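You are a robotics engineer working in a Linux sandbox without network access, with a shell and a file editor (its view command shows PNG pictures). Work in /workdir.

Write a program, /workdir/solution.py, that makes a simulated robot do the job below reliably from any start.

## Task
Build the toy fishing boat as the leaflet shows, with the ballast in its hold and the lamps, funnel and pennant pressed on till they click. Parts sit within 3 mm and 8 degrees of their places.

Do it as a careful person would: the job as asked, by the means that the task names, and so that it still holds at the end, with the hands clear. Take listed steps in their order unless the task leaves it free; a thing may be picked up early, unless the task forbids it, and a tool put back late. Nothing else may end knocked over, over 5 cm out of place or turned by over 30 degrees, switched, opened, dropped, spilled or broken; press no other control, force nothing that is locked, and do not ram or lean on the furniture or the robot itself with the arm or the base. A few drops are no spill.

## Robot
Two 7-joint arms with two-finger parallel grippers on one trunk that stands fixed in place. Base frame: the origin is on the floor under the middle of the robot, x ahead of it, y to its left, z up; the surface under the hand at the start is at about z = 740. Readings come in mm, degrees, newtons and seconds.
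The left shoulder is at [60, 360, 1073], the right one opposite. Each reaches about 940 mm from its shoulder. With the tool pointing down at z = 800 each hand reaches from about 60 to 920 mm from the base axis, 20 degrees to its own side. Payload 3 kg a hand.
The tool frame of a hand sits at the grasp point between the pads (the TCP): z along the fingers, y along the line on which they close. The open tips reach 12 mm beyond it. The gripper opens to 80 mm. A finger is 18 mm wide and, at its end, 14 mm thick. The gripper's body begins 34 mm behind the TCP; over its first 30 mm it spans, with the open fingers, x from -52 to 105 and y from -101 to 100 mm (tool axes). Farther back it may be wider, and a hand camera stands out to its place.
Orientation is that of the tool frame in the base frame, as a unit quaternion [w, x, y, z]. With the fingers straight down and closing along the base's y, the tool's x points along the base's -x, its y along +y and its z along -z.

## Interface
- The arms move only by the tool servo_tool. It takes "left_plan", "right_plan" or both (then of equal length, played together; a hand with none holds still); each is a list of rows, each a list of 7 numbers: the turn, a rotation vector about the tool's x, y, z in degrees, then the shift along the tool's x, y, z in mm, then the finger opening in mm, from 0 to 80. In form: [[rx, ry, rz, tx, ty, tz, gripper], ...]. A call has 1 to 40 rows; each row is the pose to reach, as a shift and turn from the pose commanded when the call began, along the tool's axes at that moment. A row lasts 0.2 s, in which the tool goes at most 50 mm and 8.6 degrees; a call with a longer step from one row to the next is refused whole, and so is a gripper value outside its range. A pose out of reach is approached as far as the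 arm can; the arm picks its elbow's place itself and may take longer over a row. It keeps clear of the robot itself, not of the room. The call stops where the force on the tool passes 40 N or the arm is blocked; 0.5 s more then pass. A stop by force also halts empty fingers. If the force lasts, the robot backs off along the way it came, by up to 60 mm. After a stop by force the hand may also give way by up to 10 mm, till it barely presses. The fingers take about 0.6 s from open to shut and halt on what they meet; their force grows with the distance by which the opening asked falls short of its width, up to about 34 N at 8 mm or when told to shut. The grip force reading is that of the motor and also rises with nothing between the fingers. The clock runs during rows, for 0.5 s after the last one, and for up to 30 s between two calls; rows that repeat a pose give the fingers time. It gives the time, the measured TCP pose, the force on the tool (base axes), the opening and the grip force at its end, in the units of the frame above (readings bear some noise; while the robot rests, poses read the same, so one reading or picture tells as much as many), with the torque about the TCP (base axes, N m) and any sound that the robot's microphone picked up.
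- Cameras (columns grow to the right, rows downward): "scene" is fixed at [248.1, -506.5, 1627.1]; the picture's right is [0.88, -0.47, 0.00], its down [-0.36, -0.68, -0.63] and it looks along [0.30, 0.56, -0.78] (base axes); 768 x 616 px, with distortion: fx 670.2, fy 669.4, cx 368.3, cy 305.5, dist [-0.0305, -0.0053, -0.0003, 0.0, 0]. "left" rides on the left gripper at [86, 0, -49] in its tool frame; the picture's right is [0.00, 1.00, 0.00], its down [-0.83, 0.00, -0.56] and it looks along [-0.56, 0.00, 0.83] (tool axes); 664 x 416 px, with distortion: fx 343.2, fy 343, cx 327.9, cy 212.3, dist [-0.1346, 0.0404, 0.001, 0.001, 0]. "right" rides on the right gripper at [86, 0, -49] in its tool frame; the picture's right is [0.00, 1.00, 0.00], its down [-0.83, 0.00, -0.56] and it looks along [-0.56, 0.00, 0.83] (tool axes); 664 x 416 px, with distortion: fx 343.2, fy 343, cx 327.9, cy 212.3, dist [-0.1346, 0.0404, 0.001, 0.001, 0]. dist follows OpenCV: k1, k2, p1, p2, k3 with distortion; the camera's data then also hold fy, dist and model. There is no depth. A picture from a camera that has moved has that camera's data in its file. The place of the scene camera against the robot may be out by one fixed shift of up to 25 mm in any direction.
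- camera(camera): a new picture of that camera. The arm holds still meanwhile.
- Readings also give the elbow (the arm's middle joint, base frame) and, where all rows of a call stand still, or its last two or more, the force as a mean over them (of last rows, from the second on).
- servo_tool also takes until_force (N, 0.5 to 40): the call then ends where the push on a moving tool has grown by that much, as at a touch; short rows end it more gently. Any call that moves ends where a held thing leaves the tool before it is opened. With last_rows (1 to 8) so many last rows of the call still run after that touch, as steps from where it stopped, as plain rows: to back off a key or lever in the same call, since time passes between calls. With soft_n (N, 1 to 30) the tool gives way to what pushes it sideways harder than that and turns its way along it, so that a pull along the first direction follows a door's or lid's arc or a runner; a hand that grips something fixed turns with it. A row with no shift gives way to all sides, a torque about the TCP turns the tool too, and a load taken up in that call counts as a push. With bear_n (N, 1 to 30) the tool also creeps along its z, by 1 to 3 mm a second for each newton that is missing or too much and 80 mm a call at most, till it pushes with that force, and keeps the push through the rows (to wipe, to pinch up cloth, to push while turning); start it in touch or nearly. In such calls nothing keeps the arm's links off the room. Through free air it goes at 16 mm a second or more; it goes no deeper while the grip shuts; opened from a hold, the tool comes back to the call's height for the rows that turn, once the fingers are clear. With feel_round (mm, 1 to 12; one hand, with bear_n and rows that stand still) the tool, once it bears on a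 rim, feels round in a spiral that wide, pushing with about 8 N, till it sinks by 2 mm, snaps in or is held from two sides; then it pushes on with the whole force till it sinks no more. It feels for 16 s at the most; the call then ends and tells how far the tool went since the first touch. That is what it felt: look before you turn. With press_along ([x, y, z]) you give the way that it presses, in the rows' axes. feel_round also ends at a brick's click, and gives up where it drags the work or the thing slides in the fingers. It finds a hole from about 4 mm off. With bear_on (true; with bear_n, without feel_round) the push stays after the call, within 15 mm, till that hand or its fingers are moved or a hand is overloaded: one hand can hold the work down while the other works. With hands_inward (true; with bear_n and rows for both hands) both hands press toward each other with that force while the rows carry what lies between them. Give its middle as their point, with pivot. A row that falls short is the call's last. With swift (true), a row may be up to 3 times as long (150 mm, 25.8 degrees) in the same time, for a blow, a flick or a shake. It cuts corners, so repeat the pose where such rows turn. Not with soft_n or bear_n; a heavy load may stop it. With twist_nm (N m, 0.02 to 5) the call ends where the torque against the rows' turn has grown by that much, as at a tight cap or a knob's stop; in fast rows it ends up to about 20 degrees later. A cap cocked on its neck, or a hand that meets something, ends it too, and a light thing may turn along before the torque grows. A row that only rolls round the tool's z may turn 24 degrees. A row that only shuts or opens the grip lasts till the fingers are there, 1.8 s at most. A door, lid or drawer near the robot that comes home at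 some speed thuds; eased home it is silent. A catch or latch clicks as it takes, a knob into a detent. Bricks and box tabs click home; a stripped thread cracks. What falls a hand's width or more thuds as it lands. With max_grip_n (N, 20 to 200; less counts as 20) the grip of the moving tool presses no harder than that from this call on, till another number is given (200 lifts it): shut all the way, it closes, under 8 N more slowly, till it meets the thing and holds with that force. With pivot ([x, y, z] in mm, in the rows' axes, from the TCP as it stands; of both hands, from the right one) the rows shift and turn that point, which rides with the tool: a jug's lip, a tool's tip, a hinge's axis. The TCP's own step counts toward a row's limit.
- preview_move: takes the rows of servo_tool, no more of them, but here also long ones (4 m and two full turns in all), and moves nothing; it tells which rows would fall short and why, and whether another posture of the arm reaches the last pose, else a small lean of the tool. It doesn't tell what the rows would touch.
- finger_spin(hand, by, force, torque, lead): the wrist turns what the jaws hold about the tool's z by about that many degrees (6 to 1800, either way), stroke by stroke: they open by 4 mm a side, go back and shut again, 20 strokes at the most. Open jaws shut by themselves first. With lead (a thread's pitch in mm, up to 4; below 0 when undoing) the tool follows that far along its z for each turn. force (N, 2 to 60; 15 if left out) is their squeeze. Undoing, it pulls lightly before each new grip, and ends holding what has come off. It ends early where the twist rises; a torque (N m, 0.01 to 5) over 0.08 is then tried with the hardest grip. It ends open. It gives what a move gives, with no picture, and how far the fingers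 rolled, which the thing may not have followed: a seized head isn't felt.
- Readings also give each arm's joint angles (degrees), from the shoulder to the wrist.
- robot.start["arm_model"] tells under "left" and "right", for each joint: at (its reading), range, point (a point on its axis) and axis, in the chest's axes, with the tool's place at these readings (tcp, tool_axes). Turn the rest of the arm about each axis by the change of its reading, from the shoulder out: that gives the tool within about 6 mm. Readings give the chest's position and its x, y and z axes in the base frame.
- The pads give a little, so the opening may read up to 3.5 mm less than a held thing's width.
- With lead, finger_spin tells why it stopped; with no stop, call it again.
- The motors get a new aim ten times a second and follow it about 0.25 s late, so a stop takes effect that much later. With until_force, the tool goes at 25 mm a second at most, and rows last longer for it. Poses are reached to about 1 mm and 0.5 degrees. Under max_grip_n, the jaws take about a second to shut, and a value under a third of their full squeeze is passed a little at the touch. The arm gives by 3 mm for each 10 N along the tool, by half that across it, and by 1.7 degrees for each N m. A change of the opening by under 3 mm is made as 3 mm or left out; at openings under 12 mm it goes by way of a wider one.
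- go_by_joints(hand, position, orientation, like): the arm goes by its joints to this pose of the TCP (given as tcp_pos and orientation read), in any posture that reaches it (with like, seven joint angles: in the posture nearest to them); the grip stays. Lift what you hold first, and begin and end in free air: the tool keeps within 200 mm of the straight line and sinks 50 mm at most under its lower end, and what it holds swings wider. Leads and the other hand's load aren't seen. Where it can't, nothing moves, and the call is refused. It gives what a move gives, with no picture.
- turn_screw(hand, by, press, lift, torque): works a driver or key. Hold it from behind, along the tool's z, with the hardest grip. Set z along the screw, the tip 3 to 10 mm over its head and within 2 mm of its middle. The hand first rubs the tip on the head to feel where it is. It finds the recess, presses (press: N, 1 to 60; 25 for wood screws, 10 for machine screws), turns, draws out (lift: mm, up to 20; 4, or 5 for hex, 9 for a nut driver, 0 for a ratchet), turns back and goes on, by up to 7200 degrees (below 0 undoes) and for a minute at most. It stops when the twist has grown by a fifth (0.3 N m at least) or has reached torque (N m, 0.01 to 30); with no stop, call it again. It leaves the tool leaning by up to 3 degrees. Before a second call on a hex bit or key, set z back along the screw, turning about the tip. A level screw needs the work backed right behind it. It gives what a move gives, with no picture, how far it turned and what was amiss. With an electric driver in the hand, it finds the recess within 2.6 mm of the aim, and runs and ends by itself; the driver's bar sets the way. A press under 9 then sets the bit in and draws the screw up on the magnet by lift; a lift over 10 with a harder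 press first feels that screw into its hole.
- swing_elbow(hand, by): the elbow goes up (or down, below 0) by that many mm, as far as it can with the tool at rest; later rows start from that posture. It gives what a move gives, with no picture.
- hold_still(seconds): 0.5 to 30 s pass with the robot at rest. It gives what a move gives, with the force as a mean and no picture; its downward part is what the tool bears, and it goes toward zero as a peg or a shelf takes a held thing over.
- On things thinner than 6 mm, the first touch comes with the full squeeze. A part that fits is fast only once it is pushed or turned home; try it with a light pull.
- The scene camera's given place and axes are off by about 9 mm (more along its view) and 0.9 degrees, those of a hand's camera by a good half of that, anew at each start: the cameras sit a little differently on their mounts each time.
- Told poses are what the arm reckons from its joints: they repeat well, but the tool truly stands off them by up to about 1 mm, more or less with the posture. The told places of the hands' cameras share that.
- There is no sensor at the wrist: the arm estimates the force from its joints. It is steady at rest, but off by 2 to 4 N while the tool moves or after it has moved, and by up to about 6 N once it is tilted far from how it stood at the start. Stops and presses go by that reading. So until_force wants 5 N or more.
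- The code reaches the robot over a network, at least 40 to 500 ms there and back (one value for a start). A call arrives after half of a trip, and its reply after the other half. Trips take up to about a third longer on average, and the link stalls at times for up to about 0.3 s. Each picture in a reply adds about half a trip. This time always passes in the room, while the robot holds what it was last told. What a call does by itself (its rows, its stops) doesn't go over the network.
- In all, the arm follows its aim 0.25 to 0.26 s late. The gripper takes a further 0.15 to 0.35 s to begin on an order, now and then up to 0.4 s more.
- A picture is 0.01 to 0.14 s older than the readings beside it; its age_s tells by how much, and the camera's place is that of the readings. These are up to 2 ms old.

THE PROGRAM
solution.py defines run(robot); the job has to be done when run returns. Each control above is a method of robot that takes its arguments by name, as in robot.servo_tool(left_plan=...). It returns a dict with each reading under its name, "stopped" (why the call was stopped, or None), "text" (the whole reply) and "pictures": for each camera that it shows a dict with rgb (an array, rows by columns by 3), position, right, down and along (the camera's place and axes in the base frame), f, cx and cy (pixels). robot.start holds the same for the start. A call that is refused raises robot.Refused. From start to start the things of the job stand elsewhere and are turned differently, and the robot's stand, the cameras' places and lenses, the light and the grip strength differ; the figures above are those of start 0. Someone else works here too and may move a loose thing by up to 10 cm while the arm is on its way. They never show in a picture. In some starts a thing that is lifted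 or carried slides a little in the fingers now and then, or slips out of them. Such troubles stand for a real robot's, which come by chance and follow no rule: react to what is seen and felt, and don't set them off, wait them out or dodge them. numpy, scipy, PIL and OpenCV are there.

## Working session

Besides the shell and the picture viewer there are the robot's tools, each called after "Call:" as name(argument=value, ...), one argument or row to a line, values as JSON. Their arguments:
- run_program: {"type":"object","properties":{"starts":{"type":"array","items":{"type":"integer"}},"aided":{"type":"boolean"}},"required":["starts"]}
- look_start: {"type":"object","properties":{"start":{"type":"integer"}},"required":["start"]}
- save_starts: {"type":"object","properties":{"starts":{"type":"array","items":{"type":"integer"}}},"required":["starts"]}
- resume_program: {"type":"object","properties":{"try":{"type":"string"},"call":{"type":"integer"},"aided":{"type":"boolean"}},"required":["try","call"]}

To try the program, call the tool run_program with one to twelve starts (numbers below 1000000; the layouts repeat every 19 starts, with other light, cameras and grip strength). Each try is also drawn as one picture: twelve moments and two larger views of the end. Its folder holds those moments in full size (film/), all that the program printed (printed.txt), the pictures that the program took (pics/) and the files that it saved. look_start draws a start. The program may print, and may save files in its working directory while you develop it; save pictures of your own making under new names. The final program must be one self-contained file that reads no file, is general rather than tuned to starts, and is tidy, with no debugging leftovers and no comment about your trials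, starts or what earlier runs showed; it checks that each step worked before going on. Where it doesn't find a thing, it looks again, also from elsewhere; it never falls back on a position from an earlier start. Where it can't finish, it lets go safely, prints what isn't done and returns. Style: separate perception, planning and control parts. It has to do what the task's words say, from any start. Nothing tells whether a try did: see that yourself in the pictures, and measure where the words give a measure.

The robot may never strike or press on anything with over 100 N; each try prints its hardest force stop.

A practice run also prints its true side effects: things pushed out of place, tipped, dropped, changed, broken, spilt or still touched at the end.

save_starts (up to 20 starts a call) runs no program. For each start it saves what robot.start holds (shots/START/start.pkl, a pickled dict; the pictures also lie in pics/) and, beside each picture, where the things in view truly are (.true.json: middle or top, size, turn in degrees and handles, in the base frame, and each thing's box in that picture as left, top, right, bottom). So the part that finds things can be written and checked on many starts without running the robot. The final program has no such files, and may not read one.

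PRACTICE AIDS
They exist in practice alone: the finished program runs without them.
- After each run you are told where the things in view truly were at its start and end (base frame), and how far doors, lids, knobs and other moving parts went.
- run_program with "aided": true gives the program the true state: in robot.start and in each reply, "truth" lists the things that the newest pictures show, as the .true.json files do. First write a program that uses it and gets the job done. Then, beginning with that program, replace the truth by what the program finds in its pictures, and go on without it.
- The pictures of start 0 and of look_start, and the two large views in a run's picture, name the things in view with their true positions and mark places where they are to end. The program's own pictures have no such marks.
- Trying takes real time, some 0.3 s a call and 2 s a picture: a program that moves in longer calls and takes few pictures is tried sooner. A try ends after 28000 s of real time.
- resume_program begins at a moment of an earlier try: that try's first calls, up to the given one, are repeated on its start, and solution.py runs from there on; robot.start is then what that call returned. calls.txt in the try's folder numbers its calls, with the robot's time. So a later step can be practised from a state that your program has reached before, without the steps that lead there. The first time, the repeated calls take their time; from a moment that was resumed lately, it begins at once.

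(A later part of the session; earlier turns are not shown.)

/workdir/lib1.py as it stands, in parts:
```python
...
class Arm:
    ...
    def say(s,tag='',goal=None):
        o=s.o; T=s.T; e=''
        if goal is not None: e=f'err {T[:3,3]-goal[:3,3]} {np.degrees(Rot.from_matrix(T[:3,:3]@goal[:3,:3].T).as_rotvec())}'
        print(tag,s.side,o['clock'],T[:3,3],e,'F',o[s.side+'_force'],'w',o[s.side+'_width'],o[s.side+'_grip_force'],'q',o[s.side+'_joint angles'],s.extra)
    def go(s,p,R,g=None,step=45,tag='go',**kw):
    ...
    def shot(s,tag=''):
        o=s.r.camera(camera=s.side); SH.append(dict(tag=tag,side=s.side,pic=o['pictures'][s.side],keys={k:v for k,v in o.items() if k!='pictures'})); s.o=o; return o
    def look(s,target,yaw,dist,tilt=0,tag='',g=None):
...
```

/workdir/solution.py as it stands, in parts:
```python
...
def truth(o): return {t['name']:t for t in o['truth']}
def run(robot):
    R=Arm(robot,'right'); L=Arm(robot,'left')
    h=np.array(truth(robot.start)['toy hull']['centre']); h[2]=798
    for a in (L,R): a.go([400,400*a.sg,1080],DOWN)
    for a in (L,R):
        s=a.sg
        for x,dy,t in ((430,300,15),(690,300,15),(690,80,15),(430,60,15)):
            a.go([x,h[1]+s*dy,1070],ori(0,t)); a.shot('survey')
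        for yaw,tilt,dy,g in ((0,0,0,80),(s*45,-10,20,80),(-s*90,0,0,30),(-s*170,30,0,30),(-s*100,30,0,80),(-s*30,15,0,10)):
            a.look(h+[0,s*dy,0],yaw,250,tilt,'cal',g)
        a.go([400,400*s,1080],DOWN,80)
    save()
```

```bash
cd /workdir; cat fit0.py; cat hull1.py; cat mont.py; cat geo0.py
```

```text
import cv2,pickle,numpy as np
from scipy.spatial.transform import Rotation as Rot
def pose(p=(0,0,0),R=None):
    T=np.eye(4); T[:3,3]=p
    if R is not None: T[:3,:3]=R
    return T
def rot(ax,a): return Rot.from_euler(ax,a,degrees=True).as_matrix()
def twist(v): return pose(v[:3],Rot.from_rotvec(v[3:6],degrees=True).as_matrix())
def app(T,P): return P@T[:3,:3].T+T[:3,3]
inv=np.linalg.inv
import os
GAM=float(os.environ.get('GAM',2.2))
np.set_printoptions(suppress=True,linewidth=200)
def unit(v): return v/np.maximum(np.linalg.norm(v,axis=-1,keepdims=True),1e-9)
class View:
    def __init__(s,pic):
        s.pic=pic; s.rgb=pic['rgb'].astype(np.float32)
        u,_,vt=np.linalg.svd(np.array([pic['right'],pic['down'],pic['along']]).T)
        s.told=pose(pic['position'],u@vt); s.h,s.w=s.rgb.shape[:2]
        s.sm=cv2.GaussianBlur(255*(s.rgb/255)**GAM,(0,0),0.6)
        wood=s.sm[...,0]-s.sm[...,2]; s.wood=np.dstack([np.maximum(wood,0.15*s.sm[...,0])]*3)
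    def proj(s,q):
        pic=s.pic
        z=np.maximum(q[...,2],1); x=q[...,0]/z; y=q[...,1]/z; r2=x*x+y*y
        k1,k2,p1,p2,k3=pic['dist']; d=1+r2*(k1+r2*(k2+r2*k3))
        xd=x*d+2*p1*x*y+p2*(r2+2*x*x); yd=y*d+p1*(r2+2*y*y)+2*p2*x*y
        return np.stack([pic['f']*xd+pic['cx'],pic['fy']*yd+pic['cy']],-1)
def samp(img,uv):
    uv=uv.astype(np.float32)
    return cv2.remap(img,uv[...,0],uv[...,1],cv2.INTER_CUBIC,borderMode=cv2.BORDER_REPLICATE)
class Model:
    def __init__(s,sp=2.0): s.E=[]; s.solids=[]; s.sp=sp; s.names=[]
    def seg(s,a,b,na,nb,crease,name):
        L=np.linalg.norm(b-a)
        if L<1e-6: return
        n=max(1,int(round(L/s.sp+0.123))); t=(np.arange(n)+.5)/n
        if name not in s.names: s.names.append(name)
        for k in t: s.E.append(np.r_[a+(b-a)*k,(b-a)/L,na,nb,crease,s.names.index(name)])
    def loft(s,rings,name='',T=None,occ=True,edges=True,skip=()):
        R=np.array(rings,float)
        if T is not None: R=app(T,R)
        K,n,_=R.shape; R2=np.roll(R,-1,1)
        N=unit(np.cross(R2[1:]-R[:-1],R[1:]-R2[:-1]))
        up=unit(np.cross(R[0]-R[0].mean(0),R2[0]-R[0].mean(0)).sum(0))
        if occ:
            nn=np.vstack([N.reshape(-1,3),-up,up]); pp=np.vstack([R[:-1].reshape(-1,3),R[0,0],R[-1,0]])
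            s.solids.append(np.c_[nn,(nn*pp).sum(1)])
        if not edges: return
        for k in range(K):
            if k in skip: continue
            for i in range(n):
                na=N[k-1,i] if k else -up; nb=N[k,i] if k<K-1 else up
                s.seg(R[k,i],R2[k,i],na,nb,na@nb<0.6,f'{name}.r{k}')
        for k in range(K-1):
            for i in range(n): s.seg(R[k,i],R[k+1,i],N[k,i-1],N[k,i],N[k,i-1]@N[k,i]<0.6,f'{name}.s{k}')
    def mark(s,ring,nrm,name):
        ring=np.array(ring,float); nrm=np.array(nrm,float)
        if nrm.ndim==1: nrm=np.tile(nrm,(len(ring),1))
        for a,b,n in zip(ring,np.roll(ring,-1,0),nrm): s.seg(a,b,n,n,True,name)
    def done(s):
        E=np.array(s.E); s.P,s.Tn,s.na,s.nb=E[:,:3],E[:,3:6],E[:,6:9],E[:,9:12]; s.crease=E[:,12]>0; s.id=E[:,13].astype(int); return s
    def visible(s,eye):
        d=unit(eye-s.P); a=(d*s.na).sum(1); b=(d*s.nb).sum(1)
        v=np.where(s.crease,np.maximum(a,b)>0.1,a*b<0)
        i=np.where(v)[0]; return i[~hidden(s.solids,eye,s.P[i])]
def hidden(solids,eye,P,shrink=0.1):
    out=np.zeros(len(P),bool)
    for pl in solids:
        e=pl[:,:3]@eye-pl[:,3]+shrink; p=P@pl[:,:3].T-pl[:,3]+shrink
        with np.errstate(divide='ignore',invalid='ignore'): t=e/(e-p)
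        tin=np.where((e>0)&(p<=0),t,0).max(1); tout=np.where((e<=0)&(p>0),t,1).min(1)
        out|=(tin<tout)&~((e>0)&(p>0)).any(1)
    return out
def circ(r,z,c=(0,0),n=32,ph=0):
    a=(np.arange(n)+ph)*2*np.pi/n; return np.c_[c[0]+r*np.cos(a),c[1]+r*np.sin(a),np.full(n,z)]
def rect(w,d,z,c=(0,0)): return np.array([[c[0]+i*w/2,c[1]+j*d/2,z] for i,j in((1,-1),(1,1),(-1,1),(-1,-1))])
def lathe(prof,c=(0,0),n=32): return [circ(r,z,c,n) for r,z in prof]
def search(view,uv,nrm,R,wood=None):
    o=np.arange(-R-1,R+1.01,0.5); tan=nrm[:,::-1]*[1,-1]
    pr=sum(samp(view.sm,uv[:,None]+nrm[:,None]*o[None,:,None]+k*tan[:,None]) for k in(-1,0,1))/3
    if wood is not None:
        pw=sum(samp(view.wood,uv[:,None]+nrm[:,None]*o[None,:,None]+k*tan[:,None]) for k in(-1,0,1))/3
        pr[wood]=pw[wood]
    g=np.linalg.norm(pr[:,2:]-pr[:,:-2],axis=2); o=o[1:-1]
    lum=np.abs(pr[:,1:-1]).max(2); gs=g/((lum+3)/255)**0.545/2.2
    pk=(g[:,1:-1]>=g[:,:-2])&(g[:,1:-1]>g[:,2:])
    sc=np.where(pk,gs[:,1:-1]/(gs[:,1:-1]+15)*np.exp(-0.5*(o[1:-1]/(0.7*R))**2),0)
    k=sc.argmax(1)+1; i=np.arange(len(uv))
    a,b,c=g[i,k-1],g[i,k],g[i,k+1]; d=0.5*(a-c)/np.minimum(a-2*b+c,-1e-6)
    b=gs[i,k]; ok=(sc.max(1)>0)&(b>5)
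    return o[k]+0.5*np.clip(d,-.5,.5),np.where(ok,b/(b+15),0)
def fingermask(uv): return ~((uv[:,1]>322)&(((uv[:,0]>30)&(uv[:,0]<215))|((uv[:,0]>445)&(uv[:,0]<640))))
def solve(views,build,Tof,x0,sig,ranges=(6,4,3,2,2,1.5,1.5),nd=0,mask=fingermask,verbose=True):
    """x[:nd] are dims for build; Tof(x,i) model->camera"""
    x=np.array(x0,float); x0=x.copy(); sig=np.array(sig,float)
    for R in ranges:
        m=build(x[:nd]); obs=[]
        for i,v in enumerate(views):
            T=Tof(x,i); idx=m.visible(inv(T)[:3,3]); q=app(T,m.P[idx]); uv=v.proj(q)
            ok=(q[:,2]>20)&(uv[:,0]>8)&(uv[:,0]<v.w-8)&(uv[:,1]>8)&(uv[:,1]<v.h-8)&(np.hypot(q[:,0],q[:,1])<1.5*q[:,2])&mask(uv)
            idx=idx[ok]; uv=uv[ok]
            if not len(idx): obs.append((idx,np.zeros((0,2)),np.zeros((0,2)),np.zeros(0))); continue
            t=unit(v.proj(app(T,m.P[idx]+0.1*m.Tn[idx]))-uv); n=t[:,::-1]*[1,-1]
            off,w=search(v,uv,n,R,(m.id[idx]==m.names.index('outline')) if 'outline' in m.names else None); obs.append((idx,uv+n*off[:,None],n,w))
        def res(x,m): return np.concatenate([((v.proj(app(Tof(x,i),m.P[o[0]]))-o[1])*o[2]).sum(1) for i,(v,o) in enumerate(zip(views,obs))])
        r=res(x,m); J=np.zeros((len(r),len(x))); w0=np.concatenate([o[3] for o in obs])
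        for k in range(len(x)):
            y=x.copy(); y[k]+=1e-4
            mm=build(y[:nd]) if k<nd else m
            if len(mm.P)!=len(m.P): y[k]-=2e-4; mm=build(y[:nd])
            J[:,k]=(res(y,mm)-r)/(y[k]-x[k])
        d=np.zeros(len(x))
        for it in range(6):
            rr=r+J@d; w=w0/(1+(rr/(0.25*R))**2)**2
            H=J.T@(J*w[:,None])+np.diag(1/sig**2); d=-np.linalg.solve(H,J.T@(w*r)+(x-x0)/sig**2)
        x+=d
    rr=r+J@d
    if verbose: print('n',len(rr),'inl',np.mean((np.abs(rr)<0.7)&(w0>0)).round(2),'med',np.median(np.abs(rr[w0>0])).round(3))
    return x,np.sqrt(np.diag(inv(H))),obs,rr
def overlay(v,m,T,scale=3,crop=None,col=(0,255,255),gam=1.0,pad=15):
    idx=m.visible(inv(T)[:3,3]); q=app(T,m.P[idx]); uv=v.proj(q[(q[:,2]>20)&(np.hypot(q[:,0],q[:,1])<1.5*q[:,2])])
    if crop is None: crop=(int(max(0,uv[:,0].min()-pad)),int(max(0,uv[:,1].min()-pad)),int(min(v.w,uv[:,0].max()+pad)),int(min(v.h,uv[:,1].max()+pad)))
    im=v.rgb[crop[1]:crop[3],crop[0]:crop[2],::-1]; im=(255*(im/255)**gam).astype(np.uint8)
    im=cv2.resize(im,None,fx=scale,fy=scale,interpolation=cv2.INTER_CUBIC)
    for p in (uv-crop[:2]+.5)*scale-.5: cv2.circle(im,(int(p[0]*16),int(p[1]*16)),14,col,-1,cv2.LINE_AA,4)
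    return im
from fit0 import *
from mont import mont
S=pickle.load(open('runs/005_start0/shots.pkl','rb'))
ids=list(range(17))+list(range(56,64)); V=[View(S[i]['pic']) for i in ids]; side=[S[i]['side']=='right' for i in ids]
D=dict(bow=175.5,x1=158,w1=14.5,x2=135,w2=27.6,x3=105,w3=39.7,x4=70,w4=48.8,x5=30,w5=53.9,x6=-20,w6=55,x7=-75,w7=53.7,x8=-130,w8=48.9,x9=-163,w9=42.8,st=-175,sw=36,
 hx=66.5,hl=51.8,hw=39.8,mx=123.3,mr=6.3, px=6,pw=10,ph=54,pc=1.0,tr=2.2,th=67,qx=-41.5,qr=2.7,qh=37,lx=6.3,ly=41.5,lr=2.1,lh=8,bx=-149,br=6.5,bh=13,
 fx=-99,fy=26.5,ft=4,fw=16,fh=22,fs=2.8,fv=4.8,fb=14,fk=19)
names=list(D); d0=list(D.values())
def build(d):
    p=type('P',(),dict(zip(names,d))); m=Model(2.5)
    o=[(p.bow,0)]+[(getattr(p,f'x{i}'),getattr(p,f'w{i}')) for i in range(1,10)]+[(p.st,p.sw)]; o=o+[(x,-y) for x,y in o[:0:-1]]
    m.mark([(x,y,0) for x,y in o],(0,0,1),'outline')
    m.mark(rect(p.hl,p.hw,0,(p.hx,0)),(0,0,1),'hold'); m.mark(circ(p.mr,0,(p.mx,0),24),(0,0,1),'mast')
    m.sp=1.5
    m.loft([rect(p.pw,p.pw,0,(p.px,0)),rect(p.pw,p.pw,p.ph,(p.px,0))],'post')
    m.loft(lathe([(p.tr,p.ph),(p.tr,p.th)],(p.px,0),16),'tip')
    m.loft(lathe([(p.qr,0),(p.qr,p.qh)],(p.qx,0),16),'q')
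    for sg in(1,-1):
        m.loft(lathe([(p.lr,0),(p.lr,p.lh)],(p.lx,sg*p.ly),16),'l')
        for y,n in((sg*p.fy-p.ft/2,-1),(sg*p.fy+p.ft/2,1)):
            h=[(p.fw/2,0),(p.fw/2,p.fh),(p.fv,p.fh),(p.fs,p.fk),(p.fs,p.fb)]; h+=[(-a,b) for a,b in h[::-1]]
            m.mark([(p.fx+a,y,b) for a,b in h],(0,n,0),'fork')
    m.loft(lathe([(p.br,0),(p.br,p.bh)],(p.bx,0),24),'b')
    return m.done()
nd=len(d0)
def Tof(x,i):
    h=x[nd:nd+4]; c=x[nd+4+6*side[i]:nd+10+6*side[i]]; e=x[nd+16+6*i:nd+22+6*i]
    return inv(pose(e[:3])@V[i].told@twist(np.r_[0,0,0,e[3:]])@twist(c))@pose(h[:3],rot('z',h[3]))
if __name__=='__main__':
  x=pickle.load(open('dev/hull0.pkl','rb'))[0]; x=np.r_[d0,x[24:]]; x[nd+2]=798
  sig=np.r_[np.full(nd,1.),2,2,.001,1,[4,4,4,.5,.5,.5]*2,[.2,.2,.2,.05,.05,.05]*len(V)]; sig[names.index('st')]=0.001
  x,sd,_,_=solve(V,build,Tof,x,sig,(4,3,3,2,2,2,1.5,1.5),nd)
  print(dict(zip(names,x[:nd].round(2).tolist()))); print(x[nd:nd+16].round(2)); print(x[nd+16:].reshape(-1,6).std(0).round(2))
  pickle.dump((x,[Tof(x,i) for i in range(len(V))],[x[nd+4:nd+10],x[nd+10:nd+16]]),open('dev/hull1.pkl','wb'))
  m=build(x[:nd])
  mont([overlay(V[i],m,Tof(x,i),4,c) for i,c in ((7,(220,120,440,330)),(8,(200,120,420,330)),(9,(360,120,580,330)),(16,(220,120,440,330)))],'v/a.png',2)
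import sys, cv2, numpy as np
def mont(files,out,cols=2,scale=1.0,crop=None):
    ims=[]
    for f in files:
        im=cv2.imread(f) if isinstance(f,str) else f
        if crop: im=im[crop[1]:crop[3],crop[0]:crop[2]]
        if scale!=1: im=cv2.resize(im,None,fx=scale,fy=scale,interpolation=cv2.INTER_AREA if scale<1 else cv2.INTER_CUBIC)
        ims.append(im)
    h=max(i.shape[0] for i in ims); w=max(i.shape[1] for i in ims)
    rows=(len(ims)+cols-1)//cols
    M=np.zeros((rows*h,cols*w,3),np.uint8)
    for k,im in enumerate(ims):
        r,c=divmod(k,cols); M[r*h:r*h+im.shape[0],c*w:c*w+im.shape[1]]=im
    cv2.imwrite(out,M)
if __name__=='__main__':
    mont(sys.argv[4:],sys.argv[1],int(sys.argv[2]),float(sys.argv[3]))
import cv2,pickle,numpy as np
from scipy.spatial.transform import Rotation as Rot
def proj(pic,P,corr=None):
    Rm=np.array([pic['right'],pic['down'],pic['along']]); u,_,vt=np.linalg.svd(Rm); Rm=u@vt
    q=(P-pic['position'])@Rm.T
    if corr is not None: q=(q-corr[:3])@Rot.from_rotvec(corr[3:],degrees=True).as_matrix()
    x=q[...,0]/q[...,2]; y=q[...,1]/q[...,2]; r2=x*x+y*y
    k1,k2,p1,p2,k3=pic['dist']; d=1+r2*(k1+r2*(k2+r2*k3))
    xd=x*d+2*p1*x*y+p2*(r2+2*x*x); yd=y*d+p1*(r2+2*y*y)+2*p2*x*y
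    return np.stack([pic['f']*xd+pic['cx'],pic['fy']*yd+pic['cy']],-1)
def ortho(pic,x0,x1,y0,y1,z,res,corr=None):
    ys=np.arange(y0,y1,res); xs=np.arange(x0,x1,res)
    Y,X=np.meshgrid(ys,xs); uv=proj(pic,np.stack([X,Y,np.full_like(X,z)],-1),corr).astype(np.float32)
    return cv2.remap(np.ascontiguousarray(pic['rgb'][:,:,::-1]),uv[...,0],uv[...,1],cv2.INTER_CUBIC)
```

View /workdir/start0/pics/000_scene.png

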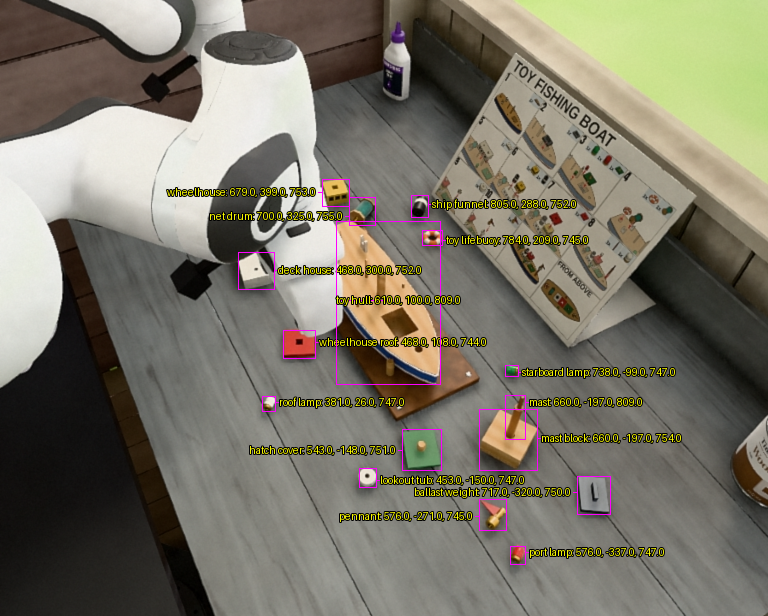

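```bash
cd /workdir; python - <<'E'
s=open('lib1.py').read()
s=s.replace("keys={k:v for k,v in o.items() if k!='pictures'})); s.o=o; return o","truth=o.get('truth'),o={k:v for k,v in s.o.items() if k not in('pictures','truth')})); return o")
s=s.replace("        print(tag,s.side,","        log(tag,s.side,")
s=s.replace("SH=[]","SH=[]\ndef log(*a):\n    with open('log.txt','a') as f: print(*a,file=f)")
open('lib1.py','w').write(s)
r=open('solution.py').read(); r=r[r.index('def run(robot)'):]
open('run_survey.py','w').write(r)
open('solution.py','w').write(s+r)
E
python -c "import ast;ast.parse(open('/workdir/solution.py').read())"; ls runs/004_start0 runs/004_start0/pics | head -40; cat shots/0/pics/000_scene.true.json | head -c 2500
```

```text
runs/004_start0:
calls.txt
film
film.png
pics
printed.txt
shots.pkl
solution.py

runs/004_start0/pics:
000_left.json
000_left.png
000_right.json
000_right.png
000_scene.json
000_scene.png
005_left.json
005_left.png
007_left.json
007_left.png
009_left.json
009_left.png
011_left.json
011_left.png
014_left.json
014_left.png
016_left.json
016_left.png
018_left.json
018_left.png
020_left.json
020_left.png
023_left.json
023_left.png
025_left.json
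025_left.png
027_left.json
027_left.png
029_left.json
029_left.png
{"time_s": 0.0, "things": [{"name": "ballast weight", "centre": [717.0, -320.0, 750.0], "size": [50.0, 38.0, 20.0], "yaw": 56.0, "tilt": 0, "foot_top_z": [740.0, 760.0], "box": [577, 476, 610, 514]}, {"name": "hatch cover", "centre": [543.0, -148.0, 751.0], "size": [58.0, 48.0, 23.0], "yaw": 68.0, "tilt": 0, "foot_top_z": [740.0, 763.0], "box": [402, 429, 441, 470]}, {"name": "deck house", "centre": [468.0, 300.0, 752.0], "size": [90.0, 52.0, 24.0], "yaw": 79.0, "tilt": 0, "foot_top_z": [740.0, 764.0], "box": [238, 252, 274, 289]}, {"name": "wheelhouse", "centre": [679.0, 399.0, 753.0], "size": [42.0, 42.0, 26.0], "yaw": 76.0, "tilt": 0, "foot_top_z": [740.0, 766.0], "box": [322, 179, 349, 206]}, {"name": "wheelhouse roof", "centre": [468.0, 108.0, 744.0], "size": [50.0, 50.0, 9.0], "yaw": -25.0, "tilt": 0, "foot_top_z": [740.0, 749.0], "box": [283, 330, 315, 358]}, {"name": "net drum", "centre": [700.0, 325.0, 755.0], "size": [30.0, 64.0, 30.0], "yaw": 121.0, "tilt": 0, "foot_top_z": [740.0, 770.0], "box": [349, 197, 375, 225]}, {"name": "toy lifebuoy", "centre": [784.0, 209.0, 745.0], "size": [36.0, 36.0, 10.0], "yaw": 125.0, "tilt": 0, "foot_top_z": [740.0, 750.0], "box": [422, 230, 442, 245]}, {"name": "mast", "centre": [660.0, -197.0, 809.0], "size": [12.0, 12.0, 122.0], "yaw": -61.0, "tilt": 0, "foot_top_z": [748.0, 870.0], "box": [505, 395, 525, 439]}, {"name": "lookout tub", "centre": [453.0, -150.0, 747.0], "size": [24.0, 24.0, 14.0], "yaw": -123.0, "tilt": 0, "foot_top_z": [740.0, 754.0], "box": [359, 468, 376, 487]}, {"name": "roof lamp", "centre": [381.0, 26.0, 747.0], "size": [14.0, 14.0, 20.0], "yaw": 42.0, "tilt": 91, "foot_top_z": [740.0, 754.0], "box": [262, 396, 275, 411]}, {"name": "port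 lamp", "centre": [576.0, -337.0, 747.0], "size": [14.0, 14.0, 20.0], "yaw": 30.0, "tilt": 91, "foot_top_z": [740.0, 754.0], "box": [510, 546, 525, 564]}, {"name": "starboard lamp", "centre": [738.0, -99.0, 747.0], "size": [14.0, 14.0, 20.0], "yaw": 138.0, "tilt": 91, "foot_top_z": [740.0, 754.0], "box": [505, 365, 518, 376]}, {"name": "ship funnel", "centre": [805.0, 288.0, 752.0], "size": [24.0, 24.0, 38.0], "yaw": 45.0, "tilt": 90, "foot_top_z": [740.0, 764.0], "box": [411, 195, 428, 217]}, {"name": "pennant", "centre": [576.0, -271.0, 745.0], "size": [42.0, 15.0, 35.0], "yaw": 109.0, "tilt": 99, "foot_top_z": [732.0, 758.0], "box": [479, 499, 506, 530]}, {"name": "toy hull", "centre": [610.0, 100.0, 809.0], "size": [350.0, 110.0, 113.0], "yaw": -90.0,
```

Call:
run_program(
  starts=[0,1,2,3],
  aided=true,
)

```text
start 0: the program ran to its end; ended at 64 s after 44 calls; force stops 0; side effects: none; picture: runs/007_start0/film.png
truly, at the start (base frame, mm): ballast weight middle [717.0, -320.0, 750.0], turned 56.0 degrees; hatch cover middle [543.0, -148.0, 751.0], turned 68.0 degrees; deck house middle [468.0, 300.0, 752.0], turned 79.0 degrees; wheelhouse middle [679.0, 399.0, 753.0], turned 76.0 degrees; wheelhouse roof middle [468.0, 108.0, 744.0], turned -25.0 degrees; net drum middle [700.0, 325.0, 755.0], turned 121.0 degrees; toy lifebuoy middle [784.0, 209.0, 745.0], turned 125.0 degrees; mast middle [660.0, -197.0, 809.0], turned -61.0 degrees; lookout tub middle [453.0, -150.0, 747.0], turned -123.0 degrees; roof lamp middle [381.0, 26.0, 747.0], turned 42.0 degrees; port lamp middle [576.0, -337.0, 747.0], turned 30.0 degrees; starboard lamp middle [738.0, -99.0, 747.0], turned 138.0 degrees; ship funnel middle [805.0, 288.0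, 752.0], turned 45.0 degrees; pennant middle [576.0, -271.0, 745.0], turned 109.0 degrees; toy hull middle [610.0, 100.0, 809.0], turned -90.0 degrees; mast block middle [660.0, -197.0, 754.0], turned -61.0 degrees
truly, at the end (base frame, mm): ballast weight middle [717.0, -320.0, 750.0], turned 56.0 degrees; hatch cover middle [543.0, -148.0, 751.0], turned 68.0 degrees; deck house middle [468.0, 300.0, 752.0], turned 79.0 degrees; wheelhouse middle [679.0, 399.0, 753.0], turned 76.0 degrees; wheelhouse roof middle [468.0, 108.0, 744.0], turned -25.0 degrees; net drum middle [700.0, 325.0, 755.0], turned 121.0 degrees; toy lifebuoy middle [784.0, 209.0, 745.0], turned 125.0 degrees; mast middle [660.0, -197.0, 809.0], turned -61.0 degrees; lookout tub middle [453.0, -150.0, 747.0], turned -123.0 degrees; roof lamp middle [381.0, 26.0, 747.0], turned 42.0 degrees; port lamp middle [576.0, -337.0, 747.0], turned 30.0 degrees; starboard lamp middle [738.0, -99.0, 747.0], turned 138.0 degrees; ship funnel middle [805.0, 288.0, 752.0], turned 45.0 degrees; pennant middle [576.0, -271.0, 745.0], turned 109.0 degrees

start 1: the program ran to its end; ended at 66 s after 44 calls; force stops 0; side effects: none; picture: runs/007_start1/film.png
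truly, at the start (base frame, mm): ballast weight middle [471.0, -13.0, 750.0], turned -3.0 degrees; hatch cover middle [754.0, -342.0, 751.0], turned 153.0 degrees; deck house middle [611.0, 259.0, 752.0], turned -98.0 degrees; wheelhouse middle [716.0, 251.0, 753.0], turned -174.0 degrees; wheelhouse roof middle [596.0, 359.0, 744.0], turned 66.0 degrees; net drum middle [784.0, 359.0, 755.0], turned -13.0 degrees; toy lifebuoy middle [735.0, 159.0, 745.0], turned -56.0 degrees; mast middle [769.0, -254.0, 809.0], turned -103.0 degrees; lookout tub middle [527.0, -303.0, 747.0], turned -161.0 degrees; roof lamp middle [648.0, -253.0, 747.0], turned -32.0 degrees; port lamp middle [731.0, -79.0, 747.0], turned -104.0 degrees; starboard lamp middle [455.0, 158.0, 747.0], turned -179.0 degrees; ship funnel middle [707.0, 19.0, 752.0], turned 114.0 degrees; pennant middle [628.0, -428.0, 745.0], turned 168.0 degrees; toy hull middle [610.0, 0.0, 809.0], turned -90.0 degrees; mast block middle [769.0, -254.0, 754.0], turned -103.0 degrees
truly, at the end (base frame, mm): ballast weight middle [471.0, -13.0, 750.0], turned -3.0 degrees; hatch cover middle [754.0, -342.0, 751.0], turned 153.0 degrees; deck house middle [611.0, 259.0, 752.0], turned -98.0 degrees; wheelhouse middle [716.0, 251.0, 753.0], turned -174.0 degrees; wheelhouse roof middle [596.0, 359.0, 744.0], turned 66.0 degrees; net drum middle [784.0, 359.0, 755.0], turned -13.0 degrees; toy lifebuoy middle [735.0, 159.0, 745.0], turned -56.0 degrees; mast middle [769.0, -254.0, 809.0], turned -103.0 degrees; lookout tub middle [527.0, -303.0, 747.0], turned -161.0 degrees; roof lamp middle [648.0, -253.0, 747.0], turned -32.0 degrees; port lamp middle [731.0, -79.0, 747.0], turned -104.0 degrees; starboard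 lamp middle [455.0, 158.0, 747.0], turned -179.0 degrees; ship funnel middle [707.0, 19.0, 752.0], turned 114.0 degrees; pennant middle [628.0, -428.0, 745.0], turned 168.0 degrees

start 2: the program ran to its end; ended at 66 s after 44 calls; force stops 0; side effects: none; picture: runs/007_start2/film.png
truly, at the start (base frame, mm): ballast weight middle [543.0, -239.0, 750.0], turned -86.0 degrees; hatch cover middle [461.0, 56.0, 751.0], turned 71.0 degrees; deck house middle [371.0, 227.0, 752.0], turned -130.0 degrees; wheelhouse middle [615.0, 332.0, 753.0], turned -64.0 degrees; wheelhouse roof middle [694.0, 420.0, 744.0], turned -89.0 degrees; net drum middle [718.0, 221.0, 755.0], turned -64.0 degrees; toy lifebuoy middle [798.0, 337.0, 745.0], turned -75.0 degrees; mast middle [723.0, -178.0, 809.0], turned -103.0 degrees; lookout tub middle [761.0, -269.0, 747.0], turned -169.0 degrees; roof lamp middle [679.0, -249.0, 747.0], turned -138.0 degrees; port lamp middle [464.0, 150.0, 747.0], turned 50.0 degrees; starboard lamp middle [429.0, -15.0, 747.0], turned 126.0 degrees; ship funnel middle [784.0, 25.0, 752.0], turned 11.0 degrees; toy hull middle [610.0, 50.0, 809.0], turned -90.0 degrees; mast block middle [723.0, -178.0, 754.0], turned -103.0 degrees
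truly, at the end (base frame, mm): ballast weight middle [543.0, -239.0, 750.0], turned -86.0 degrees; hatch cover middle [461.0, 56.0, 751.0], turned 71.0 degrees; deck house middle [371.0, 227.0, 752.0], turned -130.0 degrees; wheelhouse middle [615.0, 332.0, 753.0], turned -64.0 degrees; wheelhouse roof middle [694.0, 420.0, 744.0], turned -89.0 degrees; net drum middle [718.0, 221.0, 755.0], turned -64.0 degrees; toy lifebuoy middle [798.0, 337.0, 745.0], turned -75.0 degrees; mast middle [723.0, -178.0, 809.0], turned -103.0 degrees; lookout tub middle [761.0, -269.0, 747.0], turned -169.0 degrees; roof lamp middle [679.0, -249.0, 747.0], turned -138.0 degrees; starboard lamp middle [429.0, -15.0, 747.0], turned 126.0 degrees; ship funnel middle [784.0, 25.0, 752.0], turned 11.0 degrees; pennant middle [450.0, -194.0, 745.0], turned 27.0 degrees

start 3: the program ran to its end; ended at 75 s after 44 calls; force stops 0; side effects: none; picture: runs/007_start3/film.png
truly, at the start (base frame, mm): ballast weight middle [526.0, -332.0, 750.0], turned 26.0 degrees; hatch cover middle [702.0, -429.0, 751.0], turned -89.0 degrees; deck house middle [655.0, 260.0, 752.0], turned -139.0 degrees; wheelhouse middle [529.0, 259.0, 753.0], turned -167.0 degrees; wheelhouse roof middle [730.0, 12.0, 744.0], turned -173.0 degrees; net drum middle [743.0, 88.0, 755.0], turned 98.0 degrees; toy lifebuoy middle [453.0, 165.0, 745.0], turned 3.0 degrees; mast middle [730.0, -277.0, 809.0], turned -56.0 degrees; lookout tub middle [512.0, -429.0, 747.0], turned 93.0 degrees; roof lamp middle [445.0, -180.0, 747.0], turned -73.0 degrees; port lamp middle [647.0, -368.0, 747.0], turned 64.0 degrees; starboard lamp middle [887.0, -265.0, 747.0], turned 49.0 degrees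; ship funnel middle [493.0, -42.0, 752.0], turned -43.0 degrees; pennant middle [403.0, -53.0, 745.0], turned -32.0 degrees; toy hull middle [610.0, -50.0, 809.0], turned -90.0 degrees; mast block middle [730.0, -277.0, 754.0], turned -56.0 degrees
truly, at the end (base frame, mm): ballast weight middle [526.0, -332.0, 750.0], turned 26.0 degrees; hatch cover middle [702.0, -429.0, 751.0], turned -89.0 degrees; deck house middle [655.0, 260.0, 752.0], turned -139.0 degrees; wheelhouse middle [529.0, 259.0, 753.0], turned -167.0 degrees; wheelhouse roof middle [730.0, 12.0, 744.0], turned -173.0 degrees; net drum middle [743.0, 88.0, 755.0], turned 98.0 degrees; toy lifebuoy middle [453.0, 165.0, 745.0], turned 3.0 degrees; mast middle [730.0, -277.0, 809.0], turned -56.0 degrees; lookout tub middle [512.0, -429.0, 747.0], turned 93.0 degrees; roof lamp middle [445.0, -180.0, 747.0], turned -73.0 degrees; port lamp middle [647.0, -368.0, 747.0], turned 64.0 degrees; starboard lamp middle [887.0, -265.0, 747.0], turned 49.0 degrees; ship funnel middle [493.0, -42.0, 752.0], turned -43.0 degrees; pennant middle [403.0, -53.0, 745.0], turned -32.0 degrees
```

Call:
run_program(
  starts=[4,5,6,7,8,9,10,11],
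  aided=true,
)

```text
start 4: the program ran to its end; ended at 67 s after 44 calls; force stops 0; side effects: none; picture: runs/008_start4/film.png
truly, at the start (base frame, mm): ballast weight middle [703.0, -331.0, 750.0], turned 37.0 degrees; hatch cover middle [566.0, -233.0, 751.0], turned 116.0 degrees; deck house middle [431.0, 295.0, 752.0], turned 41.0 degrees; wheelhouse middle [470.0, 108.0, 753.0], turned 35.0 degrees; wheelhouse roof middle [605.0, 392.0, 744.0], turned -55.0 degrees; net drum middle [751.0, 254.0, 755.0], turned -59.0 degrees; toy lifebuoy middle [800.0, 331.0, 745.0], turned -84.0 degrees; mast middle [779.0, -205.0, 809.0], turned -94.0 degrees; lookout tub middle [797.0, 63.0, 747.0], turned 46.0 degrees; roof lamp middle [350.0, -206.0, 747.0], turned -57.0 degrees; port lamp middle [722.0, 9.0, 747.0], turned 162.0 degrees; starboard lamp middle [771.0, -264.0, 747.0], turned 16.0 degrees; ship funnel middle [464.0, 16.0, 752.0], turned 168.0 degrees; pennant middle [475.0, -116.0, 745.0], turned -138.0 degrees; toy hull middle [610.0, 50.0, 809.0], turned -90.0 degrees; mast block middle [779.0, -205.0, 754.0], turned -94.0 degrees
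truly, at the end (base frame, mm): ballast weight middle [703.0, -331.0, 750.0], turned 37.0 degrees; hatch cover middle [566.0, -233.0, 751.0], turned 116.0 degrees; wheelhouse middle [470.0, 108.0, 753.0], turned 35.0 degrees; wheelhouse roof middle [605.0, 392.0, 744.0], turned -55.0 degrees; net drum middle [751.0, 254.0, 755.0], turned -59.0 degrees; toy lifebuoy middle [800.0, 331.0, 745.0], turned -84.0 degrees; mast middle [779.0, -205.0, 809.0], turned -94.0 degrees; lookout tub middle [797.0, 63.0, 747.0], turned 46.0 degrees; roof lamp middle [350.0, -206.0, 747.0], turned -57.0 degrees; port lamp middle [722.0, 9.0, 747.0], turned 162.0 degrees; starboard lamp middle [771.0, -264.0, 747.0], turned 16.0 degrees; ship funnel middle [464.0, 16.0, 752.0], turned 168.0 degrees; pennant middle [475.0, -116.0, 745.0], turned -138.0 degrees

start 5: the program ran to its end; ended at 70 s after 44 calls; force stops 0; side effects: none; picture: runs/008_start5/film.png
truly, at the start (base frame, mm): ballast weight middle [710.0, -220.0, 750.0], turned -40.0 degrees; hatch cover middle [480.0, -234.0, 751.0], turned -172.0 degrees; deck house middle [526.0, 396.0, 752.0], turned 168.0 degrees; wheelhouse middle [416.0, 207.0, 753.0], turned 66.0 degrees; wheelhouse roof middle [726.0, 442.0, 744.0], turned 115.0 degrees; net drum middle [642.0, 495.0, 755.0], turned -146.0 degrees; toy lifebuoy middle [804.0, 175.0, 745.0], turned 16.0 degrees; mast middle [813.0, -106.0, 809.0], turned -118.0 degrees; lookout tub middle [639.0, -164.0, 747.0], turned 153.0 degrees; roof lamp middle [539.0, -124.0, 747.0], turned -105.0 degrees; port lamp middle [772.0, -5.0, 747.0], turned -71.0 degrees; starboard lamp middle [538.0, 260.0, 747.0], turned -34.0 degrees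; ship funnel middle [694.0, -56.0, 752.0], turned 171.0 degrees; pennant middle [496.0, 144.0, 745.0], turned -102.0 degrees; toy hull middle [660.0, 150.0, 809.0], turned -90.0 degrees
truly, at the end (base frame, mm): ballast weight middle [710.0, -220.0, 750.0], turned -40.0 degrees; hatch cover middle [480.0, -234.0, 751.0], turned -172.0 degrees; wheelhouse middle [416.0, 207.0, 753.0], turned 66.0 degrees; wheelhouse roof middle [726.0, 442.0, 744.0], turned 115.0 degrees; net drum middle [642.0, 495.0, 755.0], turned -146.0 degrees; toy lifebuoy middle [804.0, 175.0, 745.0], turned 16.0 degrees; mast middle [813.0, -106.0, 809.0], turned -118.0 degrees; lookout tub middle [639.0, -164.0, 747.0], turned 153.0 degrees; roof lamp middle [539.0, -124.0, 747.0], turned -105.0 degrees; port lamp middle [772.0, -5.0, 747.0], turned -71.0 degrees; starboard lamp middle [538.0, 260.0, 747.0], turned -34.0 degrees; ship funnel middle [694.0, -56.0, 752.0], turned 171.0 degrees; pennant middle [496.0, 144.0, 745.0], turned -102.0 degrees

start 6: the program ran to its end; ended at 77 s after 44 calls; force stops 0; side effects: none; picture: runs/008_start6/film.png
truly, at the start (base frame, mm): ballast weight middle [446.0, -275.0, 750.0], turned 83.0 degrees; hatch cover middle [799.0, -303.0, 751.0], turned -24.0 degrees; deck house middle [799.0, 266.0, 752.0], turned -27.0 degrees; wheelhouse middle [684.0, 349.0, 753.0], turned 6.0 degrees; wheelhouse roof middle [512.0, 366.0, 744.0], turned 170.0 degrees; net drum middle [830.0, -34.0, 755.0], turned -60.0 degrees; toy lifebuoy middle [452.0, 86.0, 745.0], turned 164.0 degrees; mast middle [668.0, -218.0, 809.0], turned -92.0 degrees; lookout tub middle [653.0, -334.0, 747.0], turned -110.0 degrees;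 roof lamp middle [770.0, -151.0, 747.0], turned -164.0 degrees; port lamp middle [746.0, -213.0, 747.0], turned 14.0 degrees; starboard lamp middle [446.0, -168.0, 747.0], turned -84.0 degrees; ship funnel middle [801.0, 84.0, 752.0], turned -22.0 degrees; pennant middle [525.0, -59.0, 745.0], turned -57.0 degrees; mast block middle [668.0, -218.0, 754.0], turned -92.0 degrees; toy hull middle [660.0, 50.0, 809.0], turned -90.0 degrees
truly, at the end (base frame, mm): ballast weight middle [446.0, -275.0, 750.0], turned 83.0 degrees; hatch cover middle [799.0, -303.0, 751.0], turned -24.0 degrees; deck house middle [799.0, 266.0, 752.0], turned -27.0 degrees; wheelhouse middle [684.0, 349.0, 753.0], turned 6.0 degrees; net drum middle [830.0, -34.0, 755.0], turned -60.0 degrees; mast middle [668.0, -218.0, 809.0], turned -92.0 degrees; lookout tub middle [653.0, -334.0, 747.0], turned -110.0 degrees; roof lamp middle [770.0, -151.0, 747.0], turned -164.0 degrees; port lamp middle [746.0, -213.0, 747.0], turned 14.0 degrees; starboard lamp middle [446.0, -168.0, 747.0], turned -84.0 degrees; ship funnel middle [801.0, 84.0, 752.0], turned -22.0 degrees; pennant middle [525.0, -59.0, 745.0], turned -57.0 degrees

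start 7: the program ran to its end; ended at 71 s after 44 calls; force stops 0; side effects: none; picture: runs/008_start7/film.png
truly, at the start (base frame, mm): ballast weight middle [795.0, -307.0, 750.0], turned -95.0 degrees; hatch cover middle [529.0, -228.0, 751.0], turned -174.0 degrees; deck house middle [432.0, 144.0, 752.0], turned 13.0 degrees; wheelhouse middle [665.0, 377.0, 753.0], turned -125.0 degrees; wheelhouse roof middle [782.0, 435.0, 744.0], turned 23.0 degrees; net drum middle [396.0, 276.0, 755.0], turned -87.0 degrees; toy lifebuoy middle [549.0, 51.0, 745.0], turned 73.0 degrees; mast middle [725.0, -174.0, 809.0], turned -119.0 degrees; lookout tub middle [469.0, -65.0, 747.0], turned -153.0 degrees; roof lamp middle [563.0, -27.0, 747.0], turned -140.0 degrees; port lamp middle [802.0, -50.0, 747.0], turned 10.0 degrees; starboard lamp middle [876.0, 314.0, 747.0], turned -142.0 degrees; ship funnel middle [789.0, 162.0, 752.0], turned -66.0 degrees; pennant middle [628.0, -160.0, 745.0], turned -97.0 degrees; toy hull middle [660.0, 100.0, 809.0], turned -90.0 degrees; mast block middle [725.0, -174.0, 754.0], turned -119.0 degrees
truly, at the end (base frame, mm): ballast weight middle [795.0, -307.0, 750.0], turned -95.0 degrees; hatch cover middle [529.0, -228.0, 751.0], turned -174.0 degrees; deck house middle [432.0, 144.0, 752.0], turned 13.0 degrees; wheelhouse middle [665.0, 377.0, 753.0], turned -125.0 degrees; wheelhouse roof middle [782.0, 435.0, 744.0], turned 23.0 degrees; net drum middle [396.0, 276.0, 755.0], turned -87.0 degrees; toy lifebuoy middle [549.0, 51.0, 745.0], turned 73.0 degrees; mast middle [725.0, -174.0, 809.0], turned -119.0 degrees; lookout tub middle [469.0, -65.0, 747.0], turned -153.0 degrees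; roof lamp middle [563.0, -27.0, 747.0], turned -140.0 degrees; port lamp middle [802.0, -50.0, 747.0], turned 10.0 degrees; starboard lamp middle [876.0, 314.0, 747.0], turned -142.0 degrees; ship funnel middle [789.0, 162.0, 752.0], turned -66.0 degrees; pennant middle [628.0, -160.0, 745.0], turned -97.0 degrees

start 8: the program ran to its end; ended at 69 s after 44 calls; force stops 0; side effects: none; picture: runs/008_start8/film.png
truly, at the start (base frame, mm): ballast weight middle [474.0, -193.0, 750.0], turned -128.0 degrees; hatch cover middle [458.0, -47.0, 751.0], turned 139.0 degrees; deck house middle [548.0, 377.0, 752.0], turned 127.0 degrees; wheelhouse middle [498.0, 238.0, 753.0], turned -149.0 degrees; wheelhouse roof middle [829.0, 299.0, 744.0], turned 163.0 degrees; net drum middle [649.0, 215.0, 755.0], turned -107.0 degrees; toy lifebuoy middle [784.0, -7.0, 745.0], turned -164.0 degrees; mast middle [663.0, -251.0, 809.0], turned -104.0 degrees; lookout tub middle [733.0, -297.0, 747.0], turned -42.0 degrees; roof lamp middle [744.0, 65.0, 747.0], turned 94.0 degrees; port lamp middle [617.0, -333.0, 747.0], turned 138.0 degrees; starboard lamp middle [739.0, -347.0, 747.0], turned 150.0 degrees; ship funnel middle [467.0, 83.0, 752.0], turned -65.0 degrees; pennant middle [404.0, -302.0, 745.0], turned -83.0 degrees; mast block middle [663.0, -251.0, 754.0], turned -104.0 degrees; toy hull middle [610.0, 0.0, 809.0], turned -90.0 degrees
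truly, at the end (base frame, mm): ballast weight middle [474.0, -193.0, 750.0], turned -128.0 degrees; hatch cover middle [458.0, -47.0, 751.0], turned 139.0 degrees; deck house middle [548.0, 377.0, 752.0], turned 127.0 degrees; wheelhouse middle [498.0, 238.0, 753.0], turned -149.0 degrees; wheelhouse roof middle [829.0, 299.0, 744.0], turned 163.0 degrees; net drum middle [649.0, 215.0, 755.0], turned -107.0 degrees; toy lifebuoy middle [784.0, -7.0, 745.0], turned -164.0 degrees; mast middle [663.0, -251.0, 809.0], turned -104.0 degrees; lookout tub middle [733.0, -297.0, 747.0], turned -42.0 degrees; roof lamp middle [744.0, 65.0, 747.0], turned 94.0 degrees; port lamp middle [617.0, -333.0, 747.0], turned 138.0 degrees; starboard lamp middle [739.0, -347.0, 747.0], turned 150.0 degrees; ship funnel middle [467.0, 83.0, 752.0], turned -65.0 degrees; pennant middle [404.0, -302.0, 745.0], turned -83.0 degrees; mast block middle [663.0, -251.0, 754.0], turned -104.0 degrees

start 9: the program ran to its end; ended at 70 s after 44 calls; force stops 0; side effects: none; picture: runs/008_start9/film.png
truly, at the start (base frame, mm): ballast weight middle [677.0, -244.0, 750.0], turned -89.0 degrees; hatch cover middle [509.0, -375.0, 751.0], turned 171.0 degrees; deck house middle [622.0, 274.0, 752.0], turned -124.0 degrees; wheelhouse middle [916.0, 219.0, 753.0], turned 3.0 degrees; wheelhouse roof middle [725.0, 247.0, 744.0], turned -151.0 degrees; net drum middle [514.0, 214.0, 755.0], turned 177.0 degrees; toy lifebuoy middle [540.0, 106.0, 745.0], turned 93.0 degrees; mast middle [761.0, -254.0, 809.0], turned -89.0 degrees; lookout tub middle [733.0, -356.0, 747.0], turned 158.0 degrees; roof lamp middle [526.0, -238.0, 747.0], turned -177.0 degrees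; port lamp middle [794.0, 99.0, 747.0], turned 11.0 degrees; starboard lamp middle [643.0, -378.0, 747.0], turned -133.0 degrees; ship funnel middle [442.0, -68.0, 752.0], turned 61.0 degrees; pennant middle [663.0, -315.0, 745.0], turned 103.0 degrees; mast block middle [761.0, -254.0, 754.0], turned -89.0 degrees; toy hull middle [660.0, 0.0, 809.0], turned -90.0 degrees
truly, at the end (base frame, mm): ballast weight middle [677.0, -244.0, 750.0], turned -89.0 degrees; hatch cover middle [509.0, -375.0, 751.0], turned 171.0 degrees; deck house middle [622.0, 274.0, 752.0], turned -124.0 degrees; wheelhouse middle [916.0, 219.0, 753.0], turned 3.0 degrees; wheelhouse roof middle [725.0, 247.0, 744.0], turned -151.0 degrees; net drum middle [514.0, 214.0, 755.0], turned 177.0 degrees; toy lifebuoy middle [540.0, 106.0, 745.0], turned 93.0 degrees; mast middle [761.0, -254.0, 809.0], turned -89.0 degrees; lookout tub middle [733.0, -356.0, 747.0], turned 158.0 degrees; roof lamp middle [526.0, -238.0, 747.0], turned -177.0 degrees; port lamp middle [794.0, 99.0, 747.0], turned 11.0 degrees; starboard lamp middle [643.0, -378.0, 747.0], turned -133.0 degrees; ship funnel middle [442.0, -68.0, 752.0], turned 61.0 degrees; pennant middle [663.0, -315.0, 745.0], turned 103.0 degrees

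start 10: the program ran to its end; ended at 67 s after 44 calls; force stops 0; side effects: none; picture: runs/008_start10/film.png
truly, at the start (base frame, mm): ballast weight middle [710.0, -348.0, 750.0], turned -6.0 degrees; hatch cover middle [604.0, -379.0, 751.0], turned 140.0 degrees; deck house middle [563.0, 382.0, 752.0], turned -21.0 degrees; wheelhouse middle [762.0, 231.0, 753.0], turned -3.0 degrees; wheelhouse roof middle [359.0, 98.0, 744.0], turned 112.0 degrees; net drum middle [558.0, 266.0, 755.0], turned -106.0 degrees; toy lifebuoy middle [786.0, 17.0, 745.0], turned -3.0 degrees; mast middle [727.0, -246.0, 809.0], turned -98.0 degrees; lookout tub middle [492.0, -210.0, 747.0], turned 163.0 degrees; roof lamp middle [710.0, -36.0, 747.0], turned -178.0 degrees; port lamp middle [672.0, 236.0, 747.0], turned -175.0 degrees; starboard lamp middle [736.0, -75.0, 747.0], turned -100.0 degrees; ship funnel middle [776.0, 293.0, 752.0], turned 103.0 degrees; pennant middle [332.0, -273.0, 745.0], turned -84.0 degrees; toy hull middle [610.0, 0.0, 809.0], turned -90.0 degrees; mast block middle [727.0, -246.0, 754.0], turned -98.0 degrees
truly, at the end (base frame, mm): ballast weight middle [710.0, -348.0, 750.0], turned -6.0 degrees; hatch cover middle [604.0, -379.0, 751.0], turned 140.0 degrees; deck house middle [563.0, 382.0, 752.0], turned -21.0 degrees; wheelhouse middle [762.0, 231.0, 753.0], turned -3.0 degrees; wheelhouse roof middle [359.0, 98.0, 744.0], turned 112.0 degrees; net drum middle [558.0, 266.0, 755.0], turned -106.0 degrees; toy lifebuoy middle [786.0, 17.0, 745.0], turned -3.0 degrees; mast middle [727.0, -246.0, 809.0], turned -98.0 degrees; lookout tub middle [492.0, -210.0, 747.0], turned 163.0 degrees; roof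 lamp middle [710.0, -36.0, 747.0], turned -178.0 degrees; port lamp middle [672.0, 236.0, 747.0], turned -175.0 degrees; starboard lamp middle [736.0, -75.0, 747.0], turned -100.0 degrees; ship funnel middle [776.0, 293.0, 752.0], turned 103.0 degrees; pennant middle [332.0, -273.0, 745.0], turned -84.0 degrees

start 11: the program ran to its end; ended at 68 s after 44 calls; force stops 0; side effects: none; picture: runs/008_start11/film.png
truly, at the start (base frame, mm): ballast weight middle [570.0, -306.0, 750.0], turned -93.0 degrees; hatch cover middle [489.0, -90.0, 751.0], turned -174.0 degrees; deck house middle [471.0, 322.0, 752.0], turned 0.0 degrees; wheelhouse middle [537.0, 106.0, 753.0], turned 177.0 degrees; wheelhouse roof middle [787.0, 171.0, 744.0], turned 117.0 degrees; net drum middle [463.0, 156.0, 755.0], turned -114.0 degrees; toy lifebuoy middle [759.0, 82.0, 745.0], turned -172.0 degrees; mast middle [779.0, -250.0, 809.0], turned -95.0 degrees; lookout tub middle [506.0, 0.0, 747.0], turned -179.0 degrees; roof lamp middle [678.0, -292.0, 747.0], turned -168.0 degrees; port lamp middle [638.0, -302.0, 747.0], turned -16.0 degrees; starboard lamp middle [546.0, -170.0, 747.0], turned 82.0 degrees; ship funnel middle [785.0, -135.0, 752.0], turned -75.0 degrees; pennant middle [745.0, -450.0, 745.0], turned 151.0 degrees; toy hull middle [660.0, 0.0, 809.0], turned -90.0 degrees; mast block middle [779.0, -250.0, 754.0], turned -95.0 degrees
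truly, at the end (base frame, mm): ballast weight middle [570.0, -306.0, 750.0], turned -93.0 degrees; hatch cover middle [489.0, -90.0, 751.0], turned -174.0 degrees; deck house middle [471.0, 322.0, 752.0], turned 0.0 degrees; wheelhouse middle [537.0, 106.0, 753.0], turned 177.0 degrees; wheelhouse roof middle [787.0, 171.0, 744.0], turned 117.0 degrees; net drum middle [463.0, 156.0, 755.0], turned -114.0 degrees; toy lifebuoy middle [759.0, 82.0, 745.0], turned -172.0 degrees; mast middle [779.0, -250.0, 809.0], turned -95.0 degrees; lookout tub middle [506.0, 0.0, 747.0], turned -179.0 degrees; roof lamp middle [678.0, -292.0, 747.0], turned -168.0 degrees; port lamp middle [638.0, -302.0, 747.0], turned -16.0 degrees; starboard lamp middle [546.0, -170.0, 747.0], turned 82.0 degrees; ship funnel middle [785.0, -135.0, 752.0], turned -75.0 degrees; pennant middle [745.0, -450.0, 745.0], turned 151.0 degrees
```

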